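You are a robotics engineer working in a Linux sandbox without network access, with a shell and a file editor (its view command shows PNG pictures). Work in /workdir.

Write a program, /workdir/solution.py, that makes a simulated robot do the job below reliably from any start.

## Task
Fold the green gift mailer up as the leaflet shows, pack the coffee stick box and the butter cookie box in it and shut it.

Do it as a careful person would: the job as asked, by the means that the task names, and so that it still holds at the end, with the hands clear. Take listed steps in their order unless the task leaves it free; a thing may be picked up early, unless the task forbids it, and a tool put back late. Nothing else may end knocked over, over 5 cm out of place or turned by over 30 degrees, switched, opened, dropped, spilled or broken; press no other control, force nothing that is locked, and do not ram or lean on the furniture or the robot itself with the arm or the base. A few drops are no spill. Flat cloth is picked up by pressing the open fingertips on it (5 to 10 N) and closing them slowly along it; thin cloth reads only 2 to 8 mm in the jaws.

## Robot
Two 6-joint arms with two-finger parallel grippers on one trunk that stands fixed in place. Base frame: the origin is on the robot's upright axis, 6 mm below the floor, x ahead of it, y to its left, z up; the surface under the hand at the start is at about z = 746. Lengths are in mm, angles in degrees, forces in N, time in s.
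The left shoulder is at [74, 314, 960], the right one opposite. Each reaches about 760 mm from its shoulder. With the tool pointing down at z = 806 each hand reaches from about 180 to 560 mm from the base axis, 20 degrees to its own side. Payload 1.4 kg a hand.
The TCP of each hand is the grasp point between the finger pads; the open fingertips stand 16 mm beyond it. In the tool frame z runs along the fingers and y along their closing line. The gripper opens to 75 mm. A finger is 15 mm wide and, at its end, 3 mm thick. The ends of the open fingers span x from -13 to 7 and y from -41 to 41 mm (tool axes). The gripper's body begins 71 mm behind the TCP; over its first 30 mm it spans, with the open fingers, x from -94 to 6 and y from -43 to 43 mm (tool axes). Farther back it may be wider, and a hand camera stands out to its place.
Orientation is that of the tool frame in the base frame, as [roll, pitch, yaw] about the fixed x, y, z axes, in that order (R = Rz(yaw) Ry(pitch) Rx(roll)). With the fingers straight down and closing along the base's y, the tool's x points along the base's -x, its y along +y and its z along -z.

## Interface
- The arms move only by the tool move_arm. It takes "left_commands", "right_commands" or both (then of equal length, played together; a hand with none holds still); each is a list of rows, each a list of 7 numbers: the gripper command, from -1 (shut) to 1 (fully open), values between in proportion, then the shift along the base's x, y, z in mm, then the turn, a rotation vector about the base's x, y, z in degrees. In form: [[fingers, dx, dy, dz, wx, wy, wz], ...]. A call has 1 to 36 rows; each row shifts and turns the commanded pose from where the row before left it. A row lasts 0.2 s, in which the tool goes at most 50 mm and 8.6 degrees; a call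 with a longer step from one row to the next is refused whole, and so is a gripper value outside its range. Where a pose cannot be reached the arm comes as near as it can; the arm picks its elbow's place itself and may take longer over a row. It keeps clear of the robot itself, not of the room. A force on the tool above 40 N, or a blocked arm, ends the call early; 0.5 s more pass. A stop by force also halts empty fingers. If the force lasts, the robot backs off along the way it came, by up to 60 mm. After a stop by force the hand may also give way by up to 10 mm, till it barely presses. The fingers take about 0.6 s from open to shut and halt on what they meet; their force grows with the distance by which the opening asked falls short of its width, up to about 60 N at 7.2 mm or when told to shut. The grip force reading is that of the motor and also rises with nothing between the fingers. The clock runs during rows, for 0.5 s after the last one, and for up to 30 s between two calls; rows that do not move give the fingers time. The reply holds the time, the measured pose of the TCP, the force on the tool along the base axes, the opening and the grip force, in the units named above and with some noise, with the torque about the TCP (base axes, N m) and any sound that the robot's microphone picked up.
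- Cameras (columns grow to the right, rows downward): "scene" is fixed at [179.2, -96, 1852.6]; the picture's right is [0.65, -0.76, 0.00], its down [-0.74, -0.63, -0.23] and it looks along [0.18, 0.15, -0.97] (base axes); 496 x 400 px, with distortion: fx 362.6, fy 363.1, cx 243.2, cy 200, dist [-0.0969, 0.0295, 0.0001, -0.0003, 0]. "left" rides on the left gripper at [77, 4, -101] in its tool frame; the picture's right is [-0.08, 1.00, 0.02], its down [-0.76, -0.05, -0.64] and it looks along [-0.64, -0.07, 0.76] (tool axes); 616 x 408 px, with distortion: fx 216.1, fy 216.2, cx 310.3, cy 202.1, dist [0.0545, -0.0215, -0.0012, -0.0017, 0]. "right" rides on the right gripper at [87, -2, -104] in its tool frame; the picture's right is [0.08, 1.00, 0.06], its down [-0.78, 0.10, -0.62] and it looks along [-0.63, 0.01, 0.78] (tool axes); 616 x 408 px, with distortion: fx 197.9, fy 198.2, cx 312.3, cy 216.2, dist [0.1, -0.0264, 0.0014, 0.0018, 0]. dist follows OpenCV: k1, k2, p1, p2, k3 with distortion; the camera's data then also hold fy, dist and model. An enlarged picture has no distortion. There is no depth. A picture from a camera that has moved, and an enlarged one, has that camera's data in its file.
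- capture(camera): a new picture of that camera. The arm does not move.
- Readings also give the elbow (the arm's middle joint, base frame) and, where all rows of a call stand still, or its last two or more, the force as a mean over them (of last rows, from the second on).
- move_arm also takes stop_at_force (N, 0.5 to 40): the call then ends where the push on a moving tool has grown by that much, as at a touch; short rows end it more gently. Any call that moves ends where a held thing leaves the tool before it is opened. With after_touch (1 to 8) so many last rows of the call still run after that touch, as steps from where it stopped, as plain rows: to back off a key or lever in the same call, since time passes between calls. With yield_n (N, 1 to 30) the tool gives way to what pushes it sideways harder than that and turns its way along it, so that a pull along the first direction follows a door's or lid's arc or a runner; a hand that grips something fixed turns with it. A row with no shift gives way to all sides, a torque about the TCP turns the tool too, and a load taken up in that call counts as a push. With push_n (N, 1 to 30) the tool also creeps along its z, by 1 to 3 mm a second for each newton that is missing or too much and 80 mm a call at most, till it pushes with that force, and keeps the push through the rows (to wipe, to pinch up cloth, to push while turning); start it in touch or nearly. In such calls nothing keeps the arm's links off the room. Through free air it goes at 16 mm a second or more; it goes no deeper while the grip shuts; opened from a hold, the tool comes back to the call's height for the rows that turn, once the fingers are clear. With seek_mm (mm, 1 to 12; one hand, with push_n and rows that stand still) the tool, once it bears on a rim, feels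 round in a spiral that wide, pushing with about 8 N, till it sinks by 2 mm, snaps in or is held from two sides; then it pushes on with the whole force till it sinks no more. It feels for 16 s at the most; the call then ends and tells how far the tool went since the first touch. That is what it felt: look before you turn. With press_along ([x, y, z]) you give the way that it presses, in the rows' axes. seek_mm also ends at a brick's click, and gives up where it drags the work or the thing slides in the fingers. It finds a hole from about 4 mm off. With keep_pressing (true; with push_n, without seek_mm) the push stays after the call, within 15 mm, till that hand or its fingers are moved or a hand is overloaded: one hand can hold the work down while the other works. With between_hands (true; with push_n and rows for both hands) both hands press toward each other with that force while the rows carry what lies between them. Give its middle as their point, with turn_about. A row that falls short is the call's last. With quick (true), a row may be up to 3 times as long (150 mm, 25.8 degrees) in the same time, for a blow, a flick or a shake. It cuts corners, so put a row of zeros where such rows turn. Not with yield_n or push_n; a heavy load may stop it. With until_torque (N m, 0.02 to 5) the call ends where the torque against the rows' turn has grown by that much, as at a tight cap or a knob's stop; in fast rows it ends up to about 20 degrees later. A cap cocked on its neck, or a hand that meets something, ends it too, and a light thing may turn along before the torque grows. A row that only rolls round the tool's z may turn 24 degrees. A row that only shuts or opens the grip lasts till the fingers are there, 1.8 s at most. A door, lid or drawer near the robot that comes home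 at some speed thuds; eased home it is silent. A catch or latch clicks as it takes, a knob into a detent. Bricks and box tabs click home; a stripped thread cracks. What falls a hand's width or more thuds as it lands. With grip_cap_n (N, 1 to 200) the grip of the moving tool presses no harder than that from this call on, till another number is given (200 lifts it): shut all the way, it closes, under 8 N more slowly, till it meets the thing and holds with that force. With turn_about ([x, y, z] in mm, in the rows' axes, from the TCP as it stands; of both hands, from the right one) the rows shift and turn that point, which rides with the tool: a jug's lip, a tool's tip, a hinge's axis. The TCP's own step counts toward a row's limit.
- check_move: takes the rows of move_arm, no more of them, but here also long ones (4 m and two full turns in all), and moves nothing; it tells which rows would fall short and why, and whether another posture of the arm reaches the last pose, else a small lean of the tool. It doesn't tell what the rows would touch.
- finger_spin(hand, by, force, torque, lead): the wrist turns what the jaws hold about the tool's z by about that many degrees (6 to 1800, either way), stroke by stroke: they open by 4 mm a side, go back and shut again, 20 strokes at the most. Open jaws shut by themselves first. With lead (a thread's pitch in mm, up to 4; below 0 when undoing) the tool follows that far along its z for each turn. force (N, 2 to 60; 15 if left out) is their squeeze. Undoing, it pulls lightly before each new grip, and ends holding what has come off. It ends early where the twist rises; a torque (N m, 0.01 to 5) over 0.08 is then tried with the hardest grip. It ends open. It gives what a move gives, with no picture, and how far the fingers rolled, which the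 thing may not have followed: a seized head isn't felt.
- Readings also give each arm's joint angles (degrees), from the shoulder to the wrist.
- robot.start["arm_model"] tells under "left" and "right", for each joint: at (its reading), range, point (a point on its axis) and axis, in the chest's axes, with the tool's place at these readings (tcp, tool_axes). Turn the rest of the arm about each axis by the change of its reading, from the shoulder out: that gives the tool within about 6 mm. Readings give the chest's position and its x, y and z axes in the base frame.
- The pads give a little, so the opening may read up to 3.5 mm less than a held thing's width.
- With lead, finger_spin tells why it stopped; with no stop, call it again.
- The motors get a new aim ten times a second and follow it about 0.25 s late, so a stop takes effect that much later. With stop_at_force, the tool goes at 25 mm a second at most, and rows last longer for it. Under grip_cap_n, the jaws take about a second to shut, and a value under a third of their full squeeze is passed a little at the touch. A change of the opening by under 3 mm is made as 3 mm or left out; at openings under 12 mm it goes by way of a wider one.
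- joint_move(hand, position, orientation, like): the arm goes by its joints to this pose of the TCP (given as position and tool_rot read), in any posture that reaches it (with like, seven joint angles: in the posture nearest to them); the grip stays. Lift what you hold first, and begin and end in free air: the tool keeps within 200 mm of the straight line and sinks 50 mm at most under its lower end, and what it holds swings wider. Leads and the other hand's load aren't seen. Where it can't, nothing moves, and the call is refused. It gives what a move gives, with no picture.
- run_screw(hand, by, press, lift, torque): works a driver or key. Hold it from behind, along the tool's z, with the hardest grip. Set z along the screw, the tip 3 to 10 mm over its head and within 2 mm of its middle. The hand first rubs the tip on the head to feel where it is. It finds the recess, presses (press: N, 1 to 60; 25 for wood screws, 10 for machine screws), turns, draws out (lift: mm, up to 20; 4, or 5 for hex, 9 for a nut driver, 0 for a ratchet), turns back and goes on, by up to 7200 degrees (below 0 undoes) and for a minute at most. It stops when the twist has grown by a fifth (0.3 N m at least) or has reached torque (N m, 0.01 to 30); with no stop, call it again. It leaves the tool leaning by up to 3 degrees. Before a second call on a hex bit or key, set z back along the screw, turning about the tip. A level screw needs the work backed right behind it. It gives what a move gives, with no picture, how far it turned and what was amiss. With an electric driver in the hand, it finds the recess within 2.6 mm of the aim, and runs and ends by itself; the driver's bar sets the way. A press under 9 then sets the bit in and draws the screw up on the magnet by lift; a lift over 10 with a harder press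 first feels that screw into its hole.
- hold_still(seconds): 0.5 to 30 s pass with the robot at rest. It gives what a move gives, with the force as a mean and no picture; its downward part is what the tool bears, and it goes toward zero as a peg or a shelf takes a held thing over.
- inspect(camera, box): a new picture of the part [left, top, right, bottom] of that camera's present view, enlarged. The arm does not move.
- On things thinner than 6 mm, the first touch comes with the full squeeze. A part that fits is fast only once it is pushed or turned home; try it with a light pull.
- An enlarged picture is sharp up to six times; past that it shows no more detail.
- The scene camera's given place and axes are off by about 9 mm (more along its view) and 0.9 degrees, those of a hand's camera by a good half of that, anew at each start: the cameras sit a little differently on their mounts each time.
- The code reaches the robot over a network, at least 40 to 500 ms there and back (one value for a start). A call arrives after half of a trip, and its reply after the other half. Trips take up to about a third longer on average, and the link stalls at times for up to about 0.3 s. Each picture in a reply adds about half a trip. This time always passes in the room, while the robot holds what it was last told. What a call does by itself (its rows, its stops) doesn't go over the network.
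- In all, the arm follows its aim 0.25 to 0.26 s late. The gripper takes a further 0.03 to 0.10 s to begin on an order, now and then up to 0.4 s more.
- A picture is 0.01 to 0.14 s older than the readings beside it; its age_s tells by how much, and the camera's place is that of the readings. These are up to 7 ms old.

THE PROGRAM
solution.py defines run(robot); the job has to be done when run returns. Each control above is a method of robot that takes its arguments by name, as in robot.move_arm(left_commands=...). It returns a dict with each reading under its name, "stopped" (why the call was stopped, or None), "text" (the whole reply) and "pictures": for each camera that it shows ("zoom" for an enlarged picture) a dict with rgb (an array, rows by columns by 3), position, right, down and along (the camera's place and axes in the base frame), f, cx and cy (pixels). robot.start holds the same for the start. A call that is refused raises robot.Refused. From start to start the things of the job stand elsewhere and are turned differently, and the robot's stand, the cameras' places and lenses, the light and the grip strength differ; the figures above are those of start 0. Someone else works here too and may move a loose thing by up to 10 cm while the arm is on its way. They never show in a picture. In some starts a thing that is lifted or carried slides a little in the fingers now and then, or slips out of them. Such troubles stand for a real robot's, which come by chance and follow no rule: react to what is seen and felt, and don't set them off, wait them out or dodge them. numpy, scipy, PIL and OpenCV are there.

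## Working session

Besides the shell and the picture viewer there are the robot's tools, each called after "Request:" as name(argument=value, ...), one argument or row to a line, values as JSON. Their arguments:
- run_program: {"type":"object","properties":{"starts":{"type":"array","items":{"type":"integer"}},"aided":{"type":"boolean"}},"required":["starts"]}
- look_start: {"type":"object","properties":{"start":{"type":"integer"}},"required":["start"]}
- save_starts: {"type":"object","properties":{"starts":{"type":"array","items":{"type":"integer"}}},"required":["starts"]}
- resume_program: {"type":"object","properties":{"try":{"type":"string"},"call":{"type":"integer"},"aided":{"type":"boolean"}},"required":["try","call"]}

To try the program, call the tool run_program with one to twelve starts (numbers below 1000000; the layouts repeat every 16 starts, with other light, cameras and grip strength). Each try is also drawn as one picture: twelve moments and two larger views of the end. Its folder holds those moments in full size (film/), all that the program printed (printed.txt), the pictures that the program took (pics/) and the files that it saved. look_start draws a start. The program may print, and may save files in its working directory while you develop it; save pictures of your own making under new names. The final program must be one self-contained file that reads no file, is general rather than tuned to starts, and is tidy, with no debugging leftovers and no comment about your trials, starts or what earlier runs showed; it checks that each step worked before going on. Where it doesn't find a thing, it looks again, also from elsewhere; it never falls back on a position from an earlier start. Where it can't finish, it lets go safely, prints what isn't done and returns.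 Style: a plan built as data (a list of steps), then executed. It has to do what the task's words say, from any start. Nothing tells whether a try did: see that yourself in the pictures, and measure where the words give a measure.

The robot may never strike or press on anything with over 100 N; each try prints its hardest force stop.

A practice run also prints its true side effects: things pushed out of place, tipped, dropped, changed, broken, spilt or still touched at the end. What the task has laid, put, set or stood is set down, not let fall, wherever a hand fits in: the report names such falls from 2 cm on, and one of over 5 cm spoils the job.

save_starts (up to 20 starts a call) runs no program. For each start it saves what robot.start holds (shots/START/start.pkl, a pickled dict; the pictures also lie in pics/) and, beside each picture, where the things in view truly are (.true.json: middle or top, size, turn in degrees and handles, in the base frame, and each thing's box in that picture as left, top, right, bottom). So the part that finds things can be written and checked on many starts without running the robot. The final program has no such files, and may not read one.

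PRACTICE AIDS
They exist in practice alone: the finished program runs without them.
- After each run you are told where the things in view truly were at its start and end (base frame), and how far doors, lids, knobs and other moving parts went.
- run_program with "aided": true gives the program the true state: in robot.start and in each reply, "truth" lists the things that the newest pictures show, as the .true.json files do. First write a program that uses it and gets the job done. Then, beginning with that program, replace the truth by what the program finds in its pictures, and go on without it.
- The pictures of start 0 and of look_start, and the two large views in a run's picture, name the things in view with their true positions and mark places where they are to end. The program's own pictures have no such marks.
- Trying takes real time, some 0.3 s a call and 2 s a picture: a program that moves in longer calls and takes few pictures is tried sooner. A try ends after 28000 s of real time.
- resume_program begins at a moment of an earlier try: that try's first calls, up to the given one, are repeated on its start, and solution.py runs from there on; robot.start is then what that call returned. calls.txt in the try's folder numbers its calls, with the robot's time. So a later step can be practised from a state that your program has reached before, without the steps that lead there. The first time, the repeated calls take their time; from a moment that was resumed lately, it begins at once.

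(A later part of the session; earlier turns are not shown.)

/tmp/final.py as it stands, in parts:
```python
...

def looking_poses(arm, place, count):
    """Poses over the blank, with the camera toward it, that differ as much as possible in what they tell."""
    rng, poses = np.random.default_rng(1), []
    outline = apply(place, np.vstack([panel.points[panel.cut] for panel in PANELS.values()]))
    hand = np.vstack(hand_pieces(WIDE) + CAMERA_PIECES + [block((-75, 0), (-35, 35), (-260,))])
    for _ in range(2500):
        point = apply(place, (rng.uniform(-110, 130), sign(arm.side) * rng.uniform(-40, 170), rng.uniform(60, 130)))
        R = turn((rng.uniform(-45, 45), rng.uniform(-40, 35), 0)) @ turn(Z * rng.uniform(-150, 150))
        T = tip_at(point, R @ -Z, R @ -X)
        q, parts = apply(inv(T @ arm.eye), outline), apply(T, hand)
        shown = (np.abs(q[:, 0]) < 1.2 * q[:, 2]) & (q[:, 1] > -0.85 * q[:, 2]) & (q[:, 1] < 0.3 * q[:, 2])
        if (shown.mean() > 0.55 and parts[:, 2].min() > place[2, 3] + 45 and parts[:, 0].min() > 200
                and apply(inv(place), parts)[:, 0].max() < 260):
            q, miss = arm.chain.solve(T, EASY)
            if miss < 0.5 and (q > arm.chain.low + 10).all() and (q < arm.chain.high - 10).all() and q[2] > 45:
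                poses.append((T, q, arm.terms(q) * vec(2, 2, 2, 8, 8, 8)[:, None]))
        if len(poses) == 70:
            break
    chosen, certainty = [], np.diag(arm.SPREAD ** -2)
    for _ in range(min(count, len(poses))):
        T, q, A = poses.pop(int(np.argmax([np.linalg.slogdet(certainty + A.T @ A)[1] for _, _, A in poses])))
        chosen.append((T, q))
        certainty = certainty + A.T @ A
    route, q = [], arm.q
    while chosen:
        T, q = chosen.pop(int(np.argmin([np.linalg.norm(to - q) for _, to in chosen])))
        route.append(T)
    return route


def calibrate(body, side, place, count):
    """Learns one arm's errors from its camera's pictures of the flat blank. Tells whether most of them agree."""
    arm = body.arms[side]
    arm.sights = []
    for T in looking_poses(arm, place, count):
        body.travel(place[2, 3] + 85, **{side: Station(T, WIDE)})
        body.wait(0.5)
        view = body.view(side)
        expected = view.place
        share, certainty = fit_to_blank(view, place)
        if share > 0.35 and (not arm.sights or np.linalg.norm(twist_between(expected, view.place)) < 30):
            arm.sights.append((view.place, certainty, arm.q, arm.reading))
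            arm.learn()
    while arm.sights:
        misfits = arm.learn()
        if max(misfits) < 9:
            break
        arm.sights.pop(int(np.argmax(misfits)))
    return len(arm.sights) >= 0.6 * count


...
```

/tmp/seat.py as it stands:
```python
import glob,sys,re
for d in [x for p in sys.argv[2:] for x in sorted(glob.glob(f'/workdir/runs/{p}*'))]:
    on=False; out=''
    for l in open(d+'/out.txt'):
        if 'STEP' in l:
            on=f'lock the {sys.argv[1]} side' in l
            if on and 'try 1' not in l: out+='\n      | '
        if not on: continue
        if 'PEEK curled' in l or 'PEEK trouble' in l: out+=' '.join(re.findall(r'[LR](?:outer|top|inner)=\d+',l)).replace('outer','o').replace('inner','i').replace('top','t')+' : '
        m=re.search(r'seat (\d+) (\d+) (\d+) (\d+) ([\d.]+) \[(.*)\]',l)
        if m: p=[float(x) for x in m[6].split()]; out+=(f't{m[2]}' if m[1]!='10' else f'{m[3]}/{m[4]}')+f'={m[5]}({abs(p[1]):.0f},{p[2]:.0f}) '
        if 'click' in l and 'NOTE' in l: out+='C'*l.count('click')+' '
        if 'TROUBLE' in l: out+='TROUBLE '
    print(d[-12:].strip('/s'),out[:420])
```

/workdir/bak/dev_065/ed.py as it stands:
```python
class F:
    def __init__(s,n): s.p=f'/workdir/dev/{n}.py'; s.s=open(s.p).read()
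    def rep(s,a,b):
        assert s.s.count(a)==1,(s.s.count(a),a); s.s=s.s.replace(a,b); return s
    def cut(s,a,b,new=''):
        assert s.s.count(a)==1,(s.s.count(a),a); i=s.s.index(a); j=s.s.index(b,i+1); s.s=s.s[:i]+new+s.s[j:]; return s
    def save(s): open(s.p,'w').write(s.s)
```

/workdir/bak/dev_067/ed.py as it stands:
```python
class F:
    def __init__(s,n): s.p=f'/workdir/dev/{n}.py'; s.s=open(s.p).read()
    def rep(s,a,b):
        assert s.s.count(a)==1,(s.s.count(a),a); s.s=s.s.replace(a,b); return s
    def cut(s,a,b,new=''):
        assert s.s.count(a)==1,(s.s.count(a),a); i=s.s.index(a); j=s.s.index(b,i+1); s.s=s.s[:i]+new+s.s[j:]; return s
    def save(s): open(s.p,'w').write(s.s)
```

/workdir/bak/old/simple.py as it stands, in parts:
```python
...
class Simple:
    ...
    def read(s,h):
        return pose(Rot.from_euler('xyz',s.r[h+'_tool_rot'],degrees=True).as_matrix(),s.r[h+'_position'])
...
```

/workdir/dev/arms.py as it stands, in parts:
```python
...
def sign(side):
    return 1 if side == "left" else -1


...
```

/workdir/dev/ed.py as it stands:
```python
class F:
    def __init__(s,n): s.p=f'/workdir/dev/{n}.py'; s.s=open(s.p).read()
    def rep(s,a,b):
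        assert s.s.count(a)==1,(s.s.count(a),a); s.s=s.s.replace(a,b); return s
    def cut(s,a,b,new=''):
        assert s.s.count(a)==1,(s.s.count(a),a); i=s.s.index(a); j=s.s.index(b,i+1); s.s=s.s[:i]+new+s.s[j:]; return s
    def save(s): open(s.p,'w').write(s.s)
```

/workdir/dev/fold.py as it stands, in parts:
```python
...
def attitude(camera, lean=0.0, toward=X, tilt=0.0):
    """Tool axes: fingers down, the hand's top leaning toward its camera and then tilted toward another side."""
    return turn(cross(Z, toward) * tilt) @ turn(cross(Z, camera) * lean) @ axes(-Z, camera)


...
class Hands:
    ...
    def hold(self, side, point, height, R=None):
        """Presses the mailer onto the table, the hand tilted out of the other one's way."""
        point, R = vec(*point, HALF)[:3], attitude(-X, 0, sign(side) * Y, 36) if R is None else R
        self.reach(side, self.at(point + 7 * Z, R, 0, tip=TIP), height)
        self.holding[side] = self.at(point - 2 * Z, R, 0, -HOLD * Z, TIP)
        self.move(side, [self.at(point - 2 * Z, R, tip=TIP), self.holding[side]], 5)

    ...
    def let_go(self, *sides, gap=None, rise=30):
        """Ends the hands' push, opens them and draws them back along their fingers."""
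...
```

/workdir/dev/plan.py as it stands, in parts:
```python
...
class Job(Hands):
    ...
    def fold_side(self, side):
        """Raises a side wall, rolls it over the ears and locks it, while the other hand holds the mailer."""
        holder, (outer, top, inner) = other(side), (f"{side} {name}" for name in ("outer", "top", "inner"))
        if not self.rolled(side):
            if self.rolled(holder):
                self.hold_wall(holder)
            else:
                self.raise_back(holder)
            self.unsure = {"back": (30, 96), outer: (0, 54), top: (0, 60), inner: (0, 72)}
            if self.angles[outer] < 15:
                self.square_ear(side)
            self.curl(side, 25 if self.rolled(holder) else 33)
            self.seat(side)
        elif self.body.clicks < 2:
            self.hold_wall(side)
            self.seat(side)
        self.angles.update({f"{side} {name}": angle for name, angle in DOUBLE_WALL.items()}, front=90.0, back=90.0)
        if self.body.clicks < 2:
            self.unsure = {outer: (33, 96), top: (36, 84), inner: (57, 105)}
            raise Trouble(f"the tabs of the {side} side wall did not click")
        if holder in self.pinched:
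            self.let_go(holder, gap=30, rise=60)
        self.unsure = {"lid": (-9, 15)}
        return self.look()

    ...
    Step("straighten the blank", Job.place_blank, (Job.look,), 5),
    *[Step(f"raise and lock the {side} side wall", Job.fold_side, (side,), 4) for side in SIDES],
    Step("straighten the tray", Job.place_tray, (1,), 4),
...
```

```bash
cd /workdir && grep -n "def press_tabs_home" -A16 runs/058_start90/solution.py; grep -n "press_tabs_home" -B6 -A6 runs/058_start90/solution.py | tail -16; python3 /tmp/seat.py left 052 053 057 058 065 | grep -B1 '^ *|' | cut -c1-330; python3 /tmp/seat.py right 052 053 057 058 065 | grep -B1 '^ *|' | cut -c1-330; python3 /tmp/seat.py left 065 | cut -c1-360;  grep -n "def hold(" -A14 dev/fold.py; grep -n "def let_go" -A16 dev/fold.py; sed -n 370,380p dev/fold.py
```

```text
1548:    def press_tabs_home(self, side):
1549-        """Presses on the top of a rolled side wall till both its tabs have clicked."""
1550-        s = sign(side)
1551-        if side in self.pinched:
1552-            self.let_go(side, gap=30, rise=70)
1553-        for x in (-5, -25, 5):
1554-            if self.body.clicks < 2:
1555-                self.hold(side, (x, s * 84, 65.3), 90, attitude(-X, 30, s * Y, 20))
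1556-                self.let_go(side)
1557-
1558-    def hold_wall(self, side):
1559-        """Holds a locked side wall, and the tray by it, right where it stands."""
1560-        R = attitude(-X, 23)
1561-        grip = pose(R, vec(-12, sign(side) * 84.6, 24) - R @ CORNER)
1562-        if side not in self.pinched:
1563-            self.pinch(side, "floor", grip, 100, 55, 10)
1564-        self.pinched[side] = ("floor", pose(p=(self.tip(side) - apply(grip, CORNER)) * (1, 0, 1)) @ grip)
1553-        for x in (-5, -25, 5):
1554-            if self.body.clicks < 2:
--
1914-                self.square_ear(side)
1915-            self.curl(side, 25 if self.rolled(holder) else 33)
1916-            self.seat(side)
1917-        self.angles.update({f"{side} {name}": angle for name, angle in DOUBLE_WALL.items()}, front=90.0, back=90.0)
1918-        if self.body.clicks < 2:
1919-            self.unsure = {outer: (45, 96), top: (30, 84), inner: (60, 102)}
1920:            self.press_tabs_home(side)
1921-        if self.body.clicks < 2:
1922-            raise Trouble(f"the tabs of the {side} side wall did not click")
1923-        if holder in self.pinched:
1924-            self.let_go(holder, gap=30, rise=60)
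1925-        self.unsure = {"lid": (-9, 15)}
1926-        return self.look()
052_start52 TROUBLE Lo=75 Lt=94 Li=10 : 
      | Lo=90 Lt=99 Li=49 : t4=16.0(81,26) t8=12.4(83,26) 60/2=8.6(85,25) 15/8=9.0(85,25) CC 15/16=9.2(86,23) 60/4=8.6(85,23) 
--
052_start56 TROUBLE Lo=79 Lt=91 Li=15 : TROUBLE Lo=13 Lt=17 Li=5 Ro=3 : 
      | TROUBLE Lo=5 Lt=51 Li=5 : 
      | 
--
052_start61 TROUBLE Lo=72 Lt=95 Li=10 : 
      | Lo=90 Lt=99 Li=43 : t4=14.0(82,30) t8=11.9(83,30) 60/2=8.6(84,29) 15/8=9.2(85,28) CC 15/16=9.2(85,27) 60/4=8.6(85,28) 
--
053_start53 TROUBLE Lo=79 Lt=86 Li=10 : 
      | Lo=90 Lt=99 Li=47 : t4=9.2(82,29) 60/2=8.6(83,29) 15/8=9.0(83,29) CC 15/16=9.2(84,27) 60/4=8.8(83,28) 
053_start56 TROUBLE Lo=73 Lt=95 Li=10 : 
      | Lo=90 Lt=98 Li=50 : t4=9.1(83,27) 60/2=8.7(84,27) 15/8=9.1(84,25) CC 15/16=9.1(84,24) 60/4=8.7(84,26) 
053_start58 TROUBLE Lo=79 Lt=90 Li=15 : 
      | Lo=90 Lt=99 Li=44 : t4=14.2(80,28) t8=11.3(82,29) 60/2=8.7(83,28) 15/8=9.1(84,27) CC 15/16=9.1(83,26) 60/4=8.7(83,28) 
--
053_start64 TROUBLE Lo=74 Lt=93 Li=13 : 
      | TROUBLE Lo=90 Lt=28 : 
      | Lo=90 Lt=99 Li=48 : t4=15.1(80,26) t8=12.1(81,27) 60/2=8.7(83,26) 15/8=9.2(83,25) 15/16=9.2(84,23) CC 11/18=9.4(83,22) 60/4=8.7(83,24) 
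--
053_start70 TROUBLE Lo=73 Lt=94 Li=10 : 
      | Lo=90 Lt=32 : t4=34.0(67,43) t8=34.2(70,44) t10=34.2(70,44) 60/2=34.2(70,42) TROUBLE Lo=88 Lt=31 : 
      | Lo=90 Lt=99 Li=50 : t4=14.8(82,26) t8=11.8(84,26) 60/2=8.7(85,25) 15/8=8.7(86,25) 15/16=8.7(86,24) 11/18=8.7(87,24) 60/2=8.7(86,25) 15/8=8.7(86,25) 15/16=8.7(87,24) 11/18=8.7(87,24) TROUBLE Lo=90 Lt=76 Li=104 : 
      | CC 
--
053_start75 TROUBLE Lo=75 Lt=94 Li=10 : 
      | Lo=90 Lt=99 Li=50 : t4=12.2(81,28) 60/2=8.8(84,28) 15/8=9.1(84,27) CC 15/16=9.3(85,24) 60/4=9.0(84,26) 
053_start81 TROUBLE Lo=73 Lt=94 Li=11 : 
      | TROUBLE Lo=90 Lt=30 : 
      | Lo=90 Lt=99 Li=48 : t4=14.8(80,27) t8=11.5(82,27) 60/2=8.5(84,26) 15/8=8.9(83,25) CC 15/16=9.2(83,24) 60/4=8.5(84,25) 
--
057_start89 TROUBLE Lo=81 Lt=88 Li=20 : 
      | Lo=90 Lt=99 Li=47 : t4=12.9(81,31) 60/2=8.7(84,30) 15/8=9.1(84,29) CC 15/16=9.1(85,26) 60/4=8.7(84,28) 
--
057_start92 TROUBLE Lo=91 Lt=97 : 
      | Lo=90 Lt=99 Li=46 : t4=9.7(82,28) 60/2=9.0(84,27) CC 15/8=9.2(84,26) 60/4=8.7(84,27) 
057_start94 Lo=90 Lt=98 Li=54 : t4=9.2(78,26) 60/2=8.9(78,26) 15/8=8.9(78,25) 15/16=8.9(79,23) 11/18=8.9(80,23) 60/2=8.6(78,26) 15/8=8.6(78,25) 15/16=8.6(80,23) 11/18=8.6(80,23) 60/4=8.6(78,25) TROUBLE Lo=48 Lt=53 Li=66 : 
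      | Lo=90 Lt=68 Li=82 : t4=8.6(85,21) 60/2=8.4(85,21) 15/8=8.9(85,19) 15/16=8.9(86,18) 11/18=9.2(86,12) 60/2=8.4(86,14) 15/8=8.9(85,13) 15/16=8.9(86,12) CC 11/18=9.2(86,10) 60/4=8.4(86,12) 
057_start95 TROUBLE Lo=78 Lt=93 Li=11 : 
      | Lo=90 Lt=99 Li=46 : t4=14.8(82,29) t8=12.6(83,29) 60/2=12.0(82,29) 15/8=12.2(82,28) 15/16=12.0(82,27) 11/18=12.0(83,25) 60/2=8.6(84,27) 15/8=8.8(84,26) 15/16=8.8(84,25) CC 11/18=9.2(84,23) 60/4=8.6(84,24) 
052_start52 Ro=90 Rt=99 Ri=48 : t4=16.0(75,29) t8=13.9(76,30) t10=13.2(77,30) 60/2=11.5(76,29) 15/8=8.8(79,28) 15/16=8.8(79,27) 11/18=8.8(80,26) 60/2=8.8(79,29) 15/8=8.8(79,28) 15/16=8.6(79,27) 11/18=8.6(79,26) 60/2=8.8(79,28) 15/8=9.0(79,28) 15/16=9.0(79,26) 11/18=9.0(80,25) TROUBLE Ro=90 Rt=72 Ri=108 : 
      | 
--
053_start64 Ro=90 Rt=99 Ri=51 : t4=14.3(78,25) t8=10.4(81,26) 60/2=8.7(82,25) 15/8=8.7(83,24) 15/16=8.7(83,24) 11/18=8.7(83,23) 60/2=8.7(83,25) 15/8=8.7(83,24) 15/16=8.7(82,24) 11/18=8.7(83,24) TROUBLE Ro=90 Rt=74 Ri=106 : 
      | Rt=79 : CC t4=8.5(83,11) 60/4=8.5(82,11) 
--
053_start71 TROUBLE  : 
      | TROUBLE  : 
      | TROUBLE  : 
      | TROUBLE  : 
--
057_start85 TROUBLE Ro=90 Rt=99 Ri=43 : TROUBLE Ro=90 Rt=99 Ri=46 : 
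      | TROUBLE Ro=90 Rt=99 Ri=46 : 
--
058_start103 Ro=90 Rt=99 Ri=48 : t5=19.1(77,24) t8=17.2(78,24) t10=15.3(78,24) 60/2=8.6(78,24) 15/8=8.6(78,22) 15/16=8.6(78,21) 11/18=8.6(78,21) 60/2=8.6(78,24) 15/8=8.6(78,23) 15/16=8.7(78,21) 11/18=8.7(78,21) 60/4=8.7(78,23) TROUBLE Ro=35 Rt=56 Ri=66 : 
      | Ro=88 Rt=70 Ri=80 : t5=9.1(85,20) 60/2=8.5(84,20) 15/8=9.0(84,19) 15/16=9.0(85,17) CC 11/18=9.5(86,7) 60/4=8.5(85,9) 
--
058_start85 Ro=90 Rt=99 Ri=50 : t5=18.7(78,23) t8=16.4(79,23) t10=14.4(80,23) 60/2=8.6(79,22) 15/8=8.6(78,22) 15/16=8.6(78,21) 11/18=8.6(78,20) 60/2=8.6(80,22) 15/8=8.6(79,22) 15/16=8.6(78,21) 11/18=8.6(78,20) 60/4=8.6(80,22) TROUBLE Rt=70 Ri=109 : 
      | TROUBLE Rt=70 Ri=108 : 
      | TROUBLE Rt=70 Ri=107 : 
      | TROUBLE Rt=70 Ri=107 : 
058_start89 Ro=90 Rt=99 Ri=50 : t5=18.6(77,25) t8=16.7(78,25) t10=15.6(78,25) 60/2=8.4(77,25) 15/8=8.4(77,25) 15/16=8.4(78,24) 11/18=8.4(77,24) 60/2=8.4(77,25) 15/8=8.4(77,25) 15/16=8.4(78,24) 11/18=8.4(78,23) 60/4=8.4(77,25) TROUBLE Ro=43 Rt=57 Ri=64 : 
      | Ro=88 Rt=70 Ri=81 : t5=9.5(83,22) 60/2=8.7(82,21) 15/8=9.1(82,21) 15/16=9.1(83,20) CC 11/18=9.1(83,16) 60/4=8.4(83,17) 
--
058_start99 Ro=90 Rt=99 Ri=48 : t5=18.9(78,26) t8=17.1(79,27) t10=15.5(79,27) 60/2=8.7(74,27) 15/8=8.7(74,26) 15/16=8.7(74,25) 11/18=8.7(74,25) 60/2=8.7(73,27) 15/8=8.7(74,26) 15/16=8.7(75,25) 11/18=8.7(75,25) 60/4=8.7(75,26) TROUBLE Rt=76 Ri=103 : 
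      | CC 
065_start100 Lo=90 Lt=99 Li=48 : t5=16.8(76,26) t8=14.5(78,26) t10=13.8(78,26) 60/2=8.8(81,25) 60/2=8.8(81,25) 15/8=9.2(81,25) CC 15/16=9.2(80,24) 60/4=8.8(81,24) 
065_start101 Lo=90 Lt=99 Li=48 : t5=17.2(78,26) t8=14.8(79,27) t10=14.0(79,27) 60/2=12.8(78,28) 60/2=12.0(79,28) 15/8=12.0(80,27) 15/16=12.0(80,26) 11/18=12.0(81,24) 11/0=12.0(80,24) 12/0=12.8(82,24) 60/2=8.4(83,24) 60/2=8.4(83,24) 15/8=8.8(84,24) 15/16=8.8(84,23) CC 11/18=9.2(84,22) 60/4=8.8(83,22) 
065_start102 Lo=90 Lt=99 Li=48 : t5=11.7(78,25) 60/2=8.7(80,25) 60/2=8.7(80,25) 15/8=9.0(80,24) CC 15/16=9.2(81,23) 60/4=8.8(81,24) 
065_start104 Lo=90 Lt=99 Li=47 : t5=12.6(77,26) 60/2=8.6(80,26) 60/2=8.6(80,26) 15/8=9.0(80,24) CC 15/16=9.1(80,21) 60/4=8.8(80,23) 
065_start105 Lo=90 Lt=99 Li=50 : t5=9.2(82,25) 60/2=8.5(83,25) 60/2=8.5(83,25) 15/8=9.0(83,24) CC 15/16=9.0(84,22) 60/4=8.5(84,24) 
065_start106 Lo=90 Lt=99 Li=51 : t5=12.3(76,27) 60/2=9.5(77,27) 60/2=9.1(77,27) 15/8=9.3(77,26) CC 15/16=9.3(78,24) 60/4=9.1(77,25) 
065_start107 Lo=90 Lt=99 Li=49 : t5=16.1(76,26) t8=13.5(77,26) t10=13.1(78,27) 60/2=8.7(80,25) 60/2=8.7(80,25) 15/8=9.1(80,24) CC 15/16=9.2(80,22) 60/4=8.8(80,24) 
065_start108 Lo=90 Lt=99 Li=53 : t5=12.9(75,26) 60/2=9.9(76,26) 60/2=9.2(76,26) 15/8=9.2(77,24) CC 15/16=9.2(78,22) 60/4=9.2(78,24) 
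065_start109 Lo=90 Lt=99 Li=48 : t5=12.7(79,27) 60/2=9.0(82,26) 60/2=9.0(83,26) 15/8=9.2(82,26) CC 15/16=9.4(83,24) 60/4=8.8(83,26) 
065_start110 Lo=90 Lt=99 Li=49 : t5=14.4(76,24) t8=11.2(78,25) 60/2=9.0(80,24) 60/2=9.0(80,24) 15/8=9.0(80,23) CC 15/16=9.0(80,21) 60/4=8.6(81,23) 
065_start112 Lo=90 Lt=99 Li=50 : t5=10.9(78,25) 60/2=8.9(80,24) 60/2=8.9(80,24) 15/8=8.9(80,24) 15/16=8.9(80,23) 11/18=8.9(80,22) 11/0=8.6(80,24) 12/0=12.5(79,25) 60/2=8.6(80,24) 60/2=8.6(80,24) 15/8=8.9(80,23) CC 15/16=9.2(80,21) 60/4=8.6(80,23) 
065_start98 Lo=90 Lt=99 Li=50 : t5=11.6(76,26) 60/2=9.9(77,26) 60/2=9.0(78,26) 15/8=9.0(78,26) 15/16=9.3(80,25) CC 11/18=9.6(79,23) 60/4=9.0(79,23) 
118:    def hold(self, side, point, height, R=None):
119-        """Presses the mailer onto the table, the hand tilted out of the other one's way."""
120-        point, R = vec(*point, HALF)[:3], attitude(-X, 0, sign(side) * Y, 36) if R is None else R
121-        self.reach(side, self.at(point + 7 * Z, R, 0, tip=TIP), height)
122-        self.holding[side] = self.at(point - 2 * Z, R, 0, -HOLD * Z, TIP)
123-        self.move(side, [self.at(point - 2 * Z, R, tip=TIP), self.holding[side]], 5)
124-
125-    def push(self, side, station, speed):
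126-        """Moves a hand that pushes on the mailer. If the other one holds it down, that one leans against the push."""
127-        held = self.holding.get(other(side))
128-        brace = {other(side): [Station(held.T, None, held.push[:3] - vec(0.6, 0.6, 0) * station.push[:3])]} if held else {}
129-        self.body.move(speed, **{side: [station]}, **brace)
130-
131-    def let_go(self, *sides, gap=None, rise=30):
132-        """Ends the hands' push, opens them and draws them back along their fingers."""
131:    def let_go(self, *sides, gap=None, rise=30):
132-        """Ends the hands' push, opens them and draws them back along their fingers."""
133-        tools = {side: self.body.arms[side].tool for side in sides}
134-        for side in sides:
135-            self.holding.pop(side, None)
136-            self.pinched.pop(side, None)
137-        self.body.move(**{side: [Station(T)] for side, T in tools.items()})
138-        self.body.move(12, **{side: [Station(T, gap), Station(T @ pose(p=-Z * rise))] for side, T in tools.items()})
139-
140-    def follow(self, side, path, speed=9.0, more=0.5):
141-        """Pushes along a path of (point, axes, opening, tip, way, expected force, other forces), harder where the hand lags."""
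142-        arm = self.body.arms[side]
143-        for point, R, gap, tip, way, force, *besides in path:
144-            for _ in range(3):
145-                self.push(side, self.at(point, R, gap, max(force + more, 0) * way + sum(besides), tip), speed)
146-                push, off = self.place[:3, :3] @ way, point - self.tip(side, tip)
147-                say('  fol', point, -off, force + more, arm.opening)
    def hold_wall(self, side):
        """Holds a locked side wall, and the tray by it, right where it stands."""
        R = attitude(-X, 23)
        grip = pose(R, vec(-12, sign(side) * 84.6, 24) - R @ CORNER)
        if side not in self.pinched:
            self.pinch(side, "floor", grip, 100, 55, 10)
        self.pinched[side] = ("floor", pose(p=(self.tip(side) - apply(grip, CORNER)) * (1, 0, 1)) @ grip)
        self.move(side, [self.pinching(side, self.angles)])

    def hold_tuck(self, side):
        s = sign(side)
```

```bash
cd /workdir && python3 - <<'E'
exec(open('/workdir/dev/ed.py').read())
f=F('fold')
f.rep('''    def hold_wall(self, side):
''','''    def press_wall(self, side):
        """Presses on the top of a rolled side wall, to drive its tabs into their slots."""
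        self.hold(side, (-5, sign(side) * 84, 65.3), 90, attitude(-X, 30, sign(side) * Y, 20))
        self.let_go(side)

    def hold_wall(self, side):
''').save()
f=F('plan')
f.rep('''        elif self.body.clicks < 2:
            self.hold_wall(side)
''','''        elif self.body.clicks < 2:
            self.press_wall(side)
            self.hold_wall(side)
''').rep('Job.fold_side, (side,), 4)','Job.fold_side, (side,), 6)').save()
E
grep "STEP.*lock the" runs/053_start70/out.txt runs/058_start99/out.txt | cut -c1-140; cat mk.sh; sed -n 98,118p dev/devtools.py
```

```text
runs/053_start70/out.txt:[516] STEP 21 raise and lock the left side wall try 1 time 740.4 real 760
runs/053_start70/out.txt:[615] STEP 21 raise and lock the left side wall try 2 time 860.2 real 954
runs/053_start70/out.txt:[660] STEP 21 raise and lock the left side wall try 3 time 909.1 real 1041
runs/053_start70/out.txt:[720] STEP 21 raise and lock the left side wall try 4 time 974.4 real 1159
runs/053_start70/out.txt:[736] STEP 22 raise and lock the right side wall try 1 time 994.3 real 1184
runs/058_start99/out.txt:[545] STEP 21 raise and lock the left side wall try 1 time 678.7 real 898
runs/058_start99/out.txt:[648] STEP 22 raise and lock the right side wall try 1 time 785.0 real 1120
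runs/058_start99/out.txt:[753] STEP 22 raise and lock the right side wall try 2 time 889.3 real 1286
#!/bin/bash
# mk.sh 'extra python' [checkpoint.pkl ...]
cd /workdir
X="$1"; shift
{ for f in $(cat dev/ORDER); do cat dev/$f.py; done; cat dev/devtools.py; echo "CKS=["; for c in "$@"; do echo "'$(base64 -w0 $c)',"; done; echo "]"; echo -e "$X"; } > solution.py
python3 -m py_compile solution.py
    say('STEP',k,step.name,'try',DEV['try'],'time',r['time'],'real',round(time.time()-DEV['t0']))
    if (STOP_AT and STOP_AT in step.name) or any(w in step.name and DEV['try']>m for w,m in MAX_TRY.items()): raise Stop()
def restore(robot):
    r=robot.start; key=np.array((r['time'],*r['left_position'],*r['right_position']))
    d=min((pickle.loads(zlib.decompress(base64.b64decode(c))) for c in CKS),key=lambda d:np.abs((np.array(d['key'])-key)*(.1,1,1,1,1,1,1)).sum())
    job=unplain(d['job']); job.body.robot=robot; job.body.take(r); DEV['n']=d['n']; say('RESUMED',np.array(d['key'])-key)
    return job,[s.name for s in PLAN].index(d['step'])
def patch(job): pass
_print=print
def print(*a,**k):
    if k: _print(*a,**k)
    elif 'Trouble' not in a[0]: say(*[str(x)[:60] for x in a])
def run(robot):
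    robot=Spy(robot)
    try:
        job,k=(Job(robot),0) if 'arm_model' in robot.start and robot.start['time']==0 else restore(robot)
        patch(job); execute(job,PLAN[k:])
    except Stop: say('STOPPED')
    except Exception: say(traceback.format_exc())
    say('END real',round(time.time()-DEV['t0']))
    pickle.dump(DEV['log'],open('log.pkl','wb'))
```

```bash
cd /workdir && ./mk.sh 'STOP_AT="straighten the tray";MAX_TROUBLE=4' runs/053_start70/ck_720.pkl runs/058_start99/ck_753.pkl && echo ok
```

```text
ok
```

Request:
resume_program(
  try="053_start70",
  call=720,
  aided=true,
)

```text
start 70: the program ran to its end; ended at 1075 s after 84 calls; force stops 0; side effects: gift mailer right side is still touched; gift mailer right inner is still touched; picture: runs/070_start70/film.png
truly, at the start (base frame, mm): green gift mailer middle [420.0, 94.0, 749.0], turned -83.0 degrees; coffee stick box middle [431.0, 354.0, 757.0], turned 154.0 degrees; green gift mailer inside top [424.0, 94.0, 750.0], turned -83.0 degrees; butter cookie box middle [317.0, -341.0, 757.0], turned 35.0 degrees; green gift mailer left front ear middle [324.0, 192.0, 749.0], turned to -0.0 degrees (shut 90.0, open 0.0); green gift mailer left outer wall middle [406.0, 213.0, 749.0], turned to -0.0 degrees (shut 90.0, open 0.0); green gift mailer left wall top middle [401.0, 248.0, 749.0], turned to 0.0 degrees (shut 90.0, open 0.0); green gift mailer right front ear middle [350.0, -24.0, 749.0], turned to -0.0 degrees (shut 90.0, open 0.0); green gift mailer left inner wall middle [397.0, 282.0, 749.0], turned to 0.0 degrees (shut 90.0, open 0.0); green gift mailer front wall middle [336.0, 83.0, 749.0], turned to 0.0 degrees (shut 90.0, open 0.0); green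 gift mailer right inner wall middle [443.0, -94.0, 749.0], turned to 0.0 degrees (shut 90.0, open 0.0); green gift mailer right wall top middle [439.0, -60.0, 749.0], turned to 0.0 degrees (shut 90.0, open 0.0); green gift mailer right outer wall middle [435.0, -25.0, 749.0], turned to -0.0 degrees (shut 90.0, open 0.0); green gift mailer left back ear middle [491.0, 212.0, 749.0], turned to 0.0 degrees (shut 90.0, open 0.0); green gift mailer back wall middle [505.0, 104.0, 749.0], turned to -0.0 degrees (shut 90.0, open 0.0); green gift mailer right back ear middle [517.0, -4.0, 749.0], turned to 0.0 degrees (shut 90.0, open 0.0)
truly, at the end (base frame, mm): green gift mailer middle [390.0, 3.0, 752.0], turned -85.0 degrees; coffee stick box middle [395.0, 406.0, 757.0], turned 154.0 degrees; green gift mailer inside top [394.0, 3.0, 754.0], turned -85.0 degrees; butter cookie box middle [317.0, -341.0, 757.0], turned 35.0 degrees; green gift mailer right front ear middle [368.0, -86.0, 779.0], turned to 89.5 degrees (shut 90.0, open 0.0); green gift mailer right inner wall middle [397.0, -80.0, 782.0], turned to 99.2 degrees (shut 90.0, open 0.0); green gift mailer right outer wall middle [398.0, -86.0, 781.0], turned to 89.7 degrees (shut 90.0, open 0.0); green gift mailer right wall top middle [398.0, -84.0, 813.0], turned to 81.2 degrees (shut 90.0, open 0.0); green gift mailer right back ear middle [428.0, -80.0, 779.0], turned to 89.5 degrees (shut 90.0, open 0.0); green gift mailer front wall middle [337.0, -3.0, 784.0], turned to 90.4 degrees (shut 90.0, open 0.0); green gift mailer right lid wing middle [456.0, -96.0, 864.0], turned to -0.9 degrees (shut 90.0, open 0.0); green gift mailer back wall middle [444.0, 6.0, 784.0], turned to 89.2 degrees (shut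 90.0, open 0.0); green gift mailer lid middle [447.0, 3.0, 867.0], turned to -0.5 degrees (shut 90.0, open 0.0); green gift mailer left wall top middle [383.0, 85.0, 819.0], turned to 81.6 degrees (shut 90.0, open 0.0); green gift mailer left lid wing middle [438.0, 103.0, 871.0], turned to -1.3 degrees (shut 90.0, open 0.0); green gift mailer left front ear middle [353.0, 84.0, 786.0], turned to 89.5 degrees (shut 90.0, open 0.0)
truly, parts that move: green gift mailer left front ear turns from 90 (shut) to 0 (open) degrees: -0 at the start, -63.6 to 156.2 on the way, 89.5 at the end; green gift mailer left outer wall turns from 90 (shut) to 0 (open) degrees: -0 at the start, -1.2 to 90.4 on the way, 89.6 at the end; green gift mailer left wall top turns from 90 (shut) to 0 (open) degrees: 0 at the start, -0.3 to 99.4 on the way, 81.6 at the end; green gift mailer right front ear turns from 90 (shut) to 0 (open) degrees: -0 at the start, -63.6 to 157.5 on the way, 89.5 at the end; green gift mailer left inner wall turns from 90 (shut) to 0 (open) degrees: 0 at the start, -4.6 to 109.3 on the way, 97.7 at the end; green gift mailer front wall turns from 90 (shut) to 0 (open) degrees: 0 at the start, 0 to 156.4 on the way, 90.4 at the end; green gift mailer right inner wall turns from 90 (shut) to 0 (open) degrees: 0 at the start, 0 to 108.6 on the way, 99.2 at the end; green gift mailer right wall top turns from 90 (shut) to 0 (open) degrees: 0 at the start, -0.1 to 99.4 on the way, 81.2 at the end
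```

```bash
cd /workdir && grep -v " fol " runs/070_start70/out.txt | cut -c1-170 | head -16
```

```text
[720] RESUMED [ 0.   0.   0.1  0.  -0.1  0.1  0. ]
[721] STEP 21 raise and lock the left side wall try 1 time 975.6 real 1081
[725] NOTE None {'heard': 'click, click'}
[737]    pinched 8.5
[740]   seat 10 0 60 2 8.5 [-13.4  86.7  23.4]
[741]   seat 10 0 60 4 8.5 [-13.3  87.   23.3]
[746] LOOK 0.79 moved [0.5 2.4 0.1] err [ 0.7  0.6  0.  -0.2] lid -3/-1
[747] STEP 22 raise and lock the right side wall try 1 time 1009.0 real 1148
[754]   squared [ 11.9 -87.6  29.3]
[763] PEEK rocked moved [-1.8  4.2  8.   0.3] tilt 6 
[785] PEEK curled moved [-1.7  3.9  0.   0.1] tilt 0 Rbe=90 Router=90 Rtop=99 Rinner=50
[787]   seat 20 5 60 2 20.0 [-21.6 -76.1  23.3]
[788]   seat 20 8 60 2 17.4 [-21.7 -76.9  23.5]
[789]   seat 20 10 60 2 16.0 [-21.2 -77.9  23.8]
[793]   seat 10 0 60 2 8.5 [-12.4 -75.9  24.6]
[794]   seat 10 0 60 2 8.5 [-12.4 -75.9  24.6]
```

Request:
resume_program(
  try="058_start99",
  call=753,
  aided=true,
)

```text
start 99: the program ran to its end; ended at 914 s after 27 calls; force stops 0; side effects: gift mailer right side is still touched; gift mailer right inner is still touched; picture: runs/071_start99/film.png
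truly, at the start (base frame, mm): green gift mailer middle [380.0, 197.0, 740.0], turned -83.0 degrees; coffee stick box middle [462.0, 466.0, 748.0], turned -170.0 degrees; green gift mailer inside top [384.0, 197.0, 741.0], turned -83.0 degrees; butter cookie box middle [526.0, -121.0, 748.0], turned 44.0 degrees; green gift mailer left inner wall middle [358.0, 384.0, 740.0], turned to 0.0 degrees (shut 90.0, open 0.0); green gift mailer left wall top middle [362.0, 350.0, 740.0], turned to 0.0 degrees (shut 90.0, open 0.0); green gift mailer left front ear middle [284.0, 295.0, 740.0], turned to -0.0 degrees (shut 90.0, open 0.0); green gift mailer left outer wall middle [366.0, 316.0, 740.0], turned to -0.0 degrees (shut 90.0, open 0.0); yellow station plug middle [611.0, -332.0, 744.0], turned 97.0 degrees; red station plug middle [607.0, -297.0, 744.0], turned 97.0 degrees; purple station plug middle [615.0, -367.0, 744.0], turned 97.0 degrees; green gift mailer left back ear middle [451.0, 314.0, 740.0], turned to 0.0 degrees (shut 90.0, open 0.0); green station plug middle [522.0, 623.0, 744.0], turned 148.0 degrees; green gift mailer front wall middle [295.0, 187.0, 740.0], turned to 0.0 degrees (shut 90.0, open 0.0)
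truly, at the end (base frame, mm): green gift mailer middle [421.0, 20.0, 740.0], turned -88.0 degrees; coffee stick box middle [469.0, 445.0, 748.0], turned -60.0 degrees; green gift mailer inside top [425.0, 20.0, 741.0], turned -88.0 degrees; butter cookie box middle [439.0, -333.0, 748.0], turned -1.0 degrees; green gift mailer right inner wall middle [424.0, -62.0, 772.0], turned to 88.4 degrees (shut 90.0, open 0.0); green gift mailer right outer wall middle [424.0, -69.0, 772.0], turned to 89.6 degrees (shut 90.0, open 0.0); green gift mailer right front ear middle [394.0, -67.0, 770.0], turned to 89.5 degrees (shut 90.0, open 0.0); green gift mailer right wall top middle [424.0, -66.0, 803.0], turned to 92.1 degrees (shut 90.0, open 0.0); green gift mailer right back ear middle [454.0, -64.0, 770.0], turned to 89.5 degrees (shut 90.0, open 0.0); green gift mailer front wall middle [367.0, 18.0, 771.0], turned to 89.3 degrees (shut 90.0, open 0.0); green gift mailer right lid wing middle [480.0, -79.0, 855.0], turned to 0.2 degrees (shut 90.0, open 0.0); green gift mailer back wall middle [475.0, 22.0, 771.0], turned to 89.3 degrees (shut 90.0, open 0.0); green gift mailer lid middle [476.0, 22.0, 855.0], turned to -0.0 degrees (shut 90.0, open 0.0); green gift mailer left lid wing middle [473.0, 122.0, 855.0], turned to -0.4 degrees (shut 90.0, open 0.0); green gift mailer left wall top middle [418.0, 105.0, 803.0], turned to 81.1 degrees (shut 90.0, open 0.0); green gift mailer left inner wall middle [418.0, 101.0, 773.0], turned to 98.1 degrees (shut 90.0, open 0.0)
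truly, parts that move: green gift mailer left inner wall turns from 90 (shut) to 0 (open) degrees: 0 at the start, 0 to 106.2 on the way, 98.1 at the end; green gift mailer left wall top turns from 90 (shut) to 0 (open) degrees: 0 at the start, -0.1 to 99.1 on the way, 81.1 at the end; green gift mailer left front ear turns from 90 (shut) to 0 (open) degrees: -0 at the start, -71.2 to 157 on the way, 89.5 at the end; green gift mailer left outer wall turns from 90 (shut) to 0 (open) degrees: -0 at the start, -0.1 to 90.4 on the way, 89.6 at the end; green gift mailer left back ear turns from 90 (shut) to 0 (open) degrees: 0 at the start, 0 to 159 on the way, 89.5 at the end; green gift mailer front wall turns from 90 (shut) to 0 (open) degrees: 0 at the start, 0 to 159 on the way, 89.3 at the end; green gift mailer left lid wing turns from 90 (shut) to 0 (open) degrees: 0 at the start, -0.5 to 0.3 on the way, -0.4 at the end; green gift mailer back wall turns from 90 (shut) to 0 (open) degrees: -0 at the start, -0.1 to 89.3 on the way, 89.3 at the end
```

```bash
cd /workdir && grep -v " fol " runs/071_start99/out.txt | cut -c1-120 | head -8; sed -n 36,110p dev/plan.py | grep -v "say(\|# dev"; grep -n "def overviews" -A14 dev/*.py | cut -c1-170
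```

```text
[753] RESUMED [ 0.   0.2 -0.2 -0.1  0.  -0.3  0.1]
[754] STEP 22 raise and lock the right side wall try 1 time 890.4 real 890
[760] NOTE None {'heard': 'click, click'}
[772]    pinched 8.7
[775]   seat 10 0 60 2 8.7 [-11.7 -84.   23.4]
[776]   seat 10 0 60 4 8.7 [-12.  -84.   23.1]
[779] LOOK 0.76 moved [1.6 1.9 0.1] err [0.6 0.  0.  0.1] lid -0/-0 Rtop 82/92! Rinner 98/88!
[780] STEP 23 straighten the tray try 1 time 914.4 real 922
                return True
        return False

    def learn_eye(self, side):
        return place_eye(self.body, side, self.retries)

    def learn_arm(self, side, count):
        """Calibrates an arm on the blank, which must lie still meanwhile."""
        place = self.place
        agreed = calibrate(self.body, side, place, count)
        return self.find_blank() and agreed and self.place is place

    def table_views(self):
        """Pictures of the whole table. While the blank lies flat, it tells more exactly where they were taken."""
        views = [self.body.view(camera).find_card(self.place[:3, 3]) for camera in self.overviews()]
        if not any(self.angles.values()):
            for view in views[1:]:
                fit_camera(view, frames(self.place, {}), [5, 5, 5, 1.5, 1.5, 1.5], (12, 8, 5, 3, 3))
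        return views

    def survey(self):
        """Finds the boxes and the free part of the table, and chooses where to fold."""
        views = self.table_views()
        if not all(carton.find(views, self.place[2, 3] - HALF, self.retries) for carton in self.cartons.values()):
            return False
        self.table = Table(views, self.place, self.cartons.values())
        drift = np.mean([arm.terms(EASY)[:2] @ arm.errors for arm in self.body.arms.values()], 0)
        self.best = pose(p=(*(drift + (392, 0)), self.place[2, 3]))
        self.goal = self.table.work_place(self.best[:3, 3])
        return True

    def in_place(self, slack=1):
        off = twist_between(self.place, self.goal)
        return np.linalg.norm(off[:2] / (10, 14)) < slack and abs(off[5]) < 3 * slack

    def place_blank(self, see):
        """Slides the blank by its side flaps to where both arms work well."""
        if see(self) and not self.in_place():
            way = self.table.way(self.place, self.goal)
            self.drag(10, 5, **{side: [apply(T, (10, sign(side) * 185, HALF)) for T in way] for side in SIDES})
            self.place = self.goal
            return see(self) and self.in_place()
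        return self.in_place()

    def place_tray(self, slack, busy=None):
        """Sets the tray square before the robot, now that its lid takes no more room."""
        side = other(busy or "left")
        if not self.table.lack(apply(self.best, PANELS["floor"].outline), 15):
            self.goal = self.best
        if not self.in_place(slack):
            self.hold_wall(side)
            self.place = self.goal
            self.move(side, [self.pinching(side, self.angles)], 8)
            self.body.settle(side, within=2)
        if self.pinched:
            self.let_go(*self.pinched, gap=30, rise=60)
            self.look(busy)
        return self.in_place(slack)

    def in_tray(self, carton):
        return carton.place is not None and (np.abs(apply(inv(self.place), carton.place[:3, 3])[:2]) < (50, 80)).all()

    def find_carton(self, carton):
        """Looks for a box whose place is not known, and gives it to the hand on its side."""
        if carton.place is None:
            views = self.table_views()
            if not carton.find(views, self.place[2, 3] - HALF, self.retries):
                return False
        if not self.in_tray(carton):
            carton.side = SIDES[int(apply(inv(self.goal), carton.place[:3, 3])[1] < 0)]
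        return True
dev/plan.py:14:    def overviews(self):
dev/plan.py-15-        """Names the cameras as they come to overlook the table: the scene's, and then those of the raised hands."""
dev/plan.py-16-        self.body.travel(self.place[2, 3] + 100, **{side: parked(self.body, side) for side in SIDES})
dev/plan.py-17-        yield "scene"
dev/plan.py-18-        for forward in (-15, 22):
dev/plan.py-19-            self.body.travel(self.place[2, 3] + 100, **{side: overlooking(side, forward) for side in SIDES})
dev/plan.py-20-            self.body.wait(0.5)
dev/plan.py-21-            yield from SIDES
dev/plan.py-22-
dev/plan.py-23-    def find_blank(self):
dev/plan.py-24-        """Finds the flat blank, and corrects by it the place of the camera that shows it."""
dev/plan.py-25-        for camera in self.overviews():
dev/plan.py-26-            place, _ = spot_blank(self.body.view(camera))
dev/plan.py-27-            view = self.body.view(camera, corners_of(frames(place, {}))).find_card(place[:3, 3])
dev/plan.py-28-            sighting = Sighting([view], place, self.angles)
```

```bash
cd /workdir && python3 - <<'E'
exec(open('/workdir/dev/ed.py').read())
f=F('calib')
f.rep('def looking_poses(arm, place, count):','def looking_poses(arm, place, count, seed):').rep('default_rng(1)','default_rng(seed)')
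f.rep('def calibrate(body, side, place, count):','def calibrate(body, side, place, count, retries):').rep('in looking_poses(arm, place, count):','in looking_poses(arm, place, count, 1 + retries):').save()
F('plan').rep('calibrate(self.body, side, place, count)','calibrate(self.body, side, place, count, self.retries)').save()
E
python3 final.py && grep -n "retries" solution.py | cut -c1-150 && cp solution.py bak/final_072.py && cp -r dev bak/dev_072
```

```text
undefined set()
unused set()
2074 lines; longest 144
905:def place_eye(body, side, retries):
910:        point = (x - 20 * retries, sign(side) * (y + 30 * retries), 890)
916:            pixel = find_fingertip(view, tip, root, 60 - 17 * retries)
976:def calibrate(body, side, place, count, retries):
980:    for T in looking_poses(arm, place, count, 1 + retries):
1094:    def find(self, views, table, retries):
1104:            if score > (0.5 if near else 0.65) - 0.03 * min(retries, 3) and self.colour_at(views, place) == self.colour:
1236:        self.holding, self.pinched, self.retries = {}, {}, 0
1397:        squeeze, press = ((13, 17), (17, 22))[self.retries % 2]
1664:        return place_eye(self.body, side, self.retries)
1669:        agreed = calibrate(self.body, side, place, count, self.retries)
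1683:        if not all(carton.find(views, self.place[2, 3] - HALF, self.retries) for carton in self.cartons.values()):
1726:            if not carton.find(views, self.place[2, 3] - HALF, self.retries):
2059:        for retries in range(step.tries):
2060:            job.retries = retries
```

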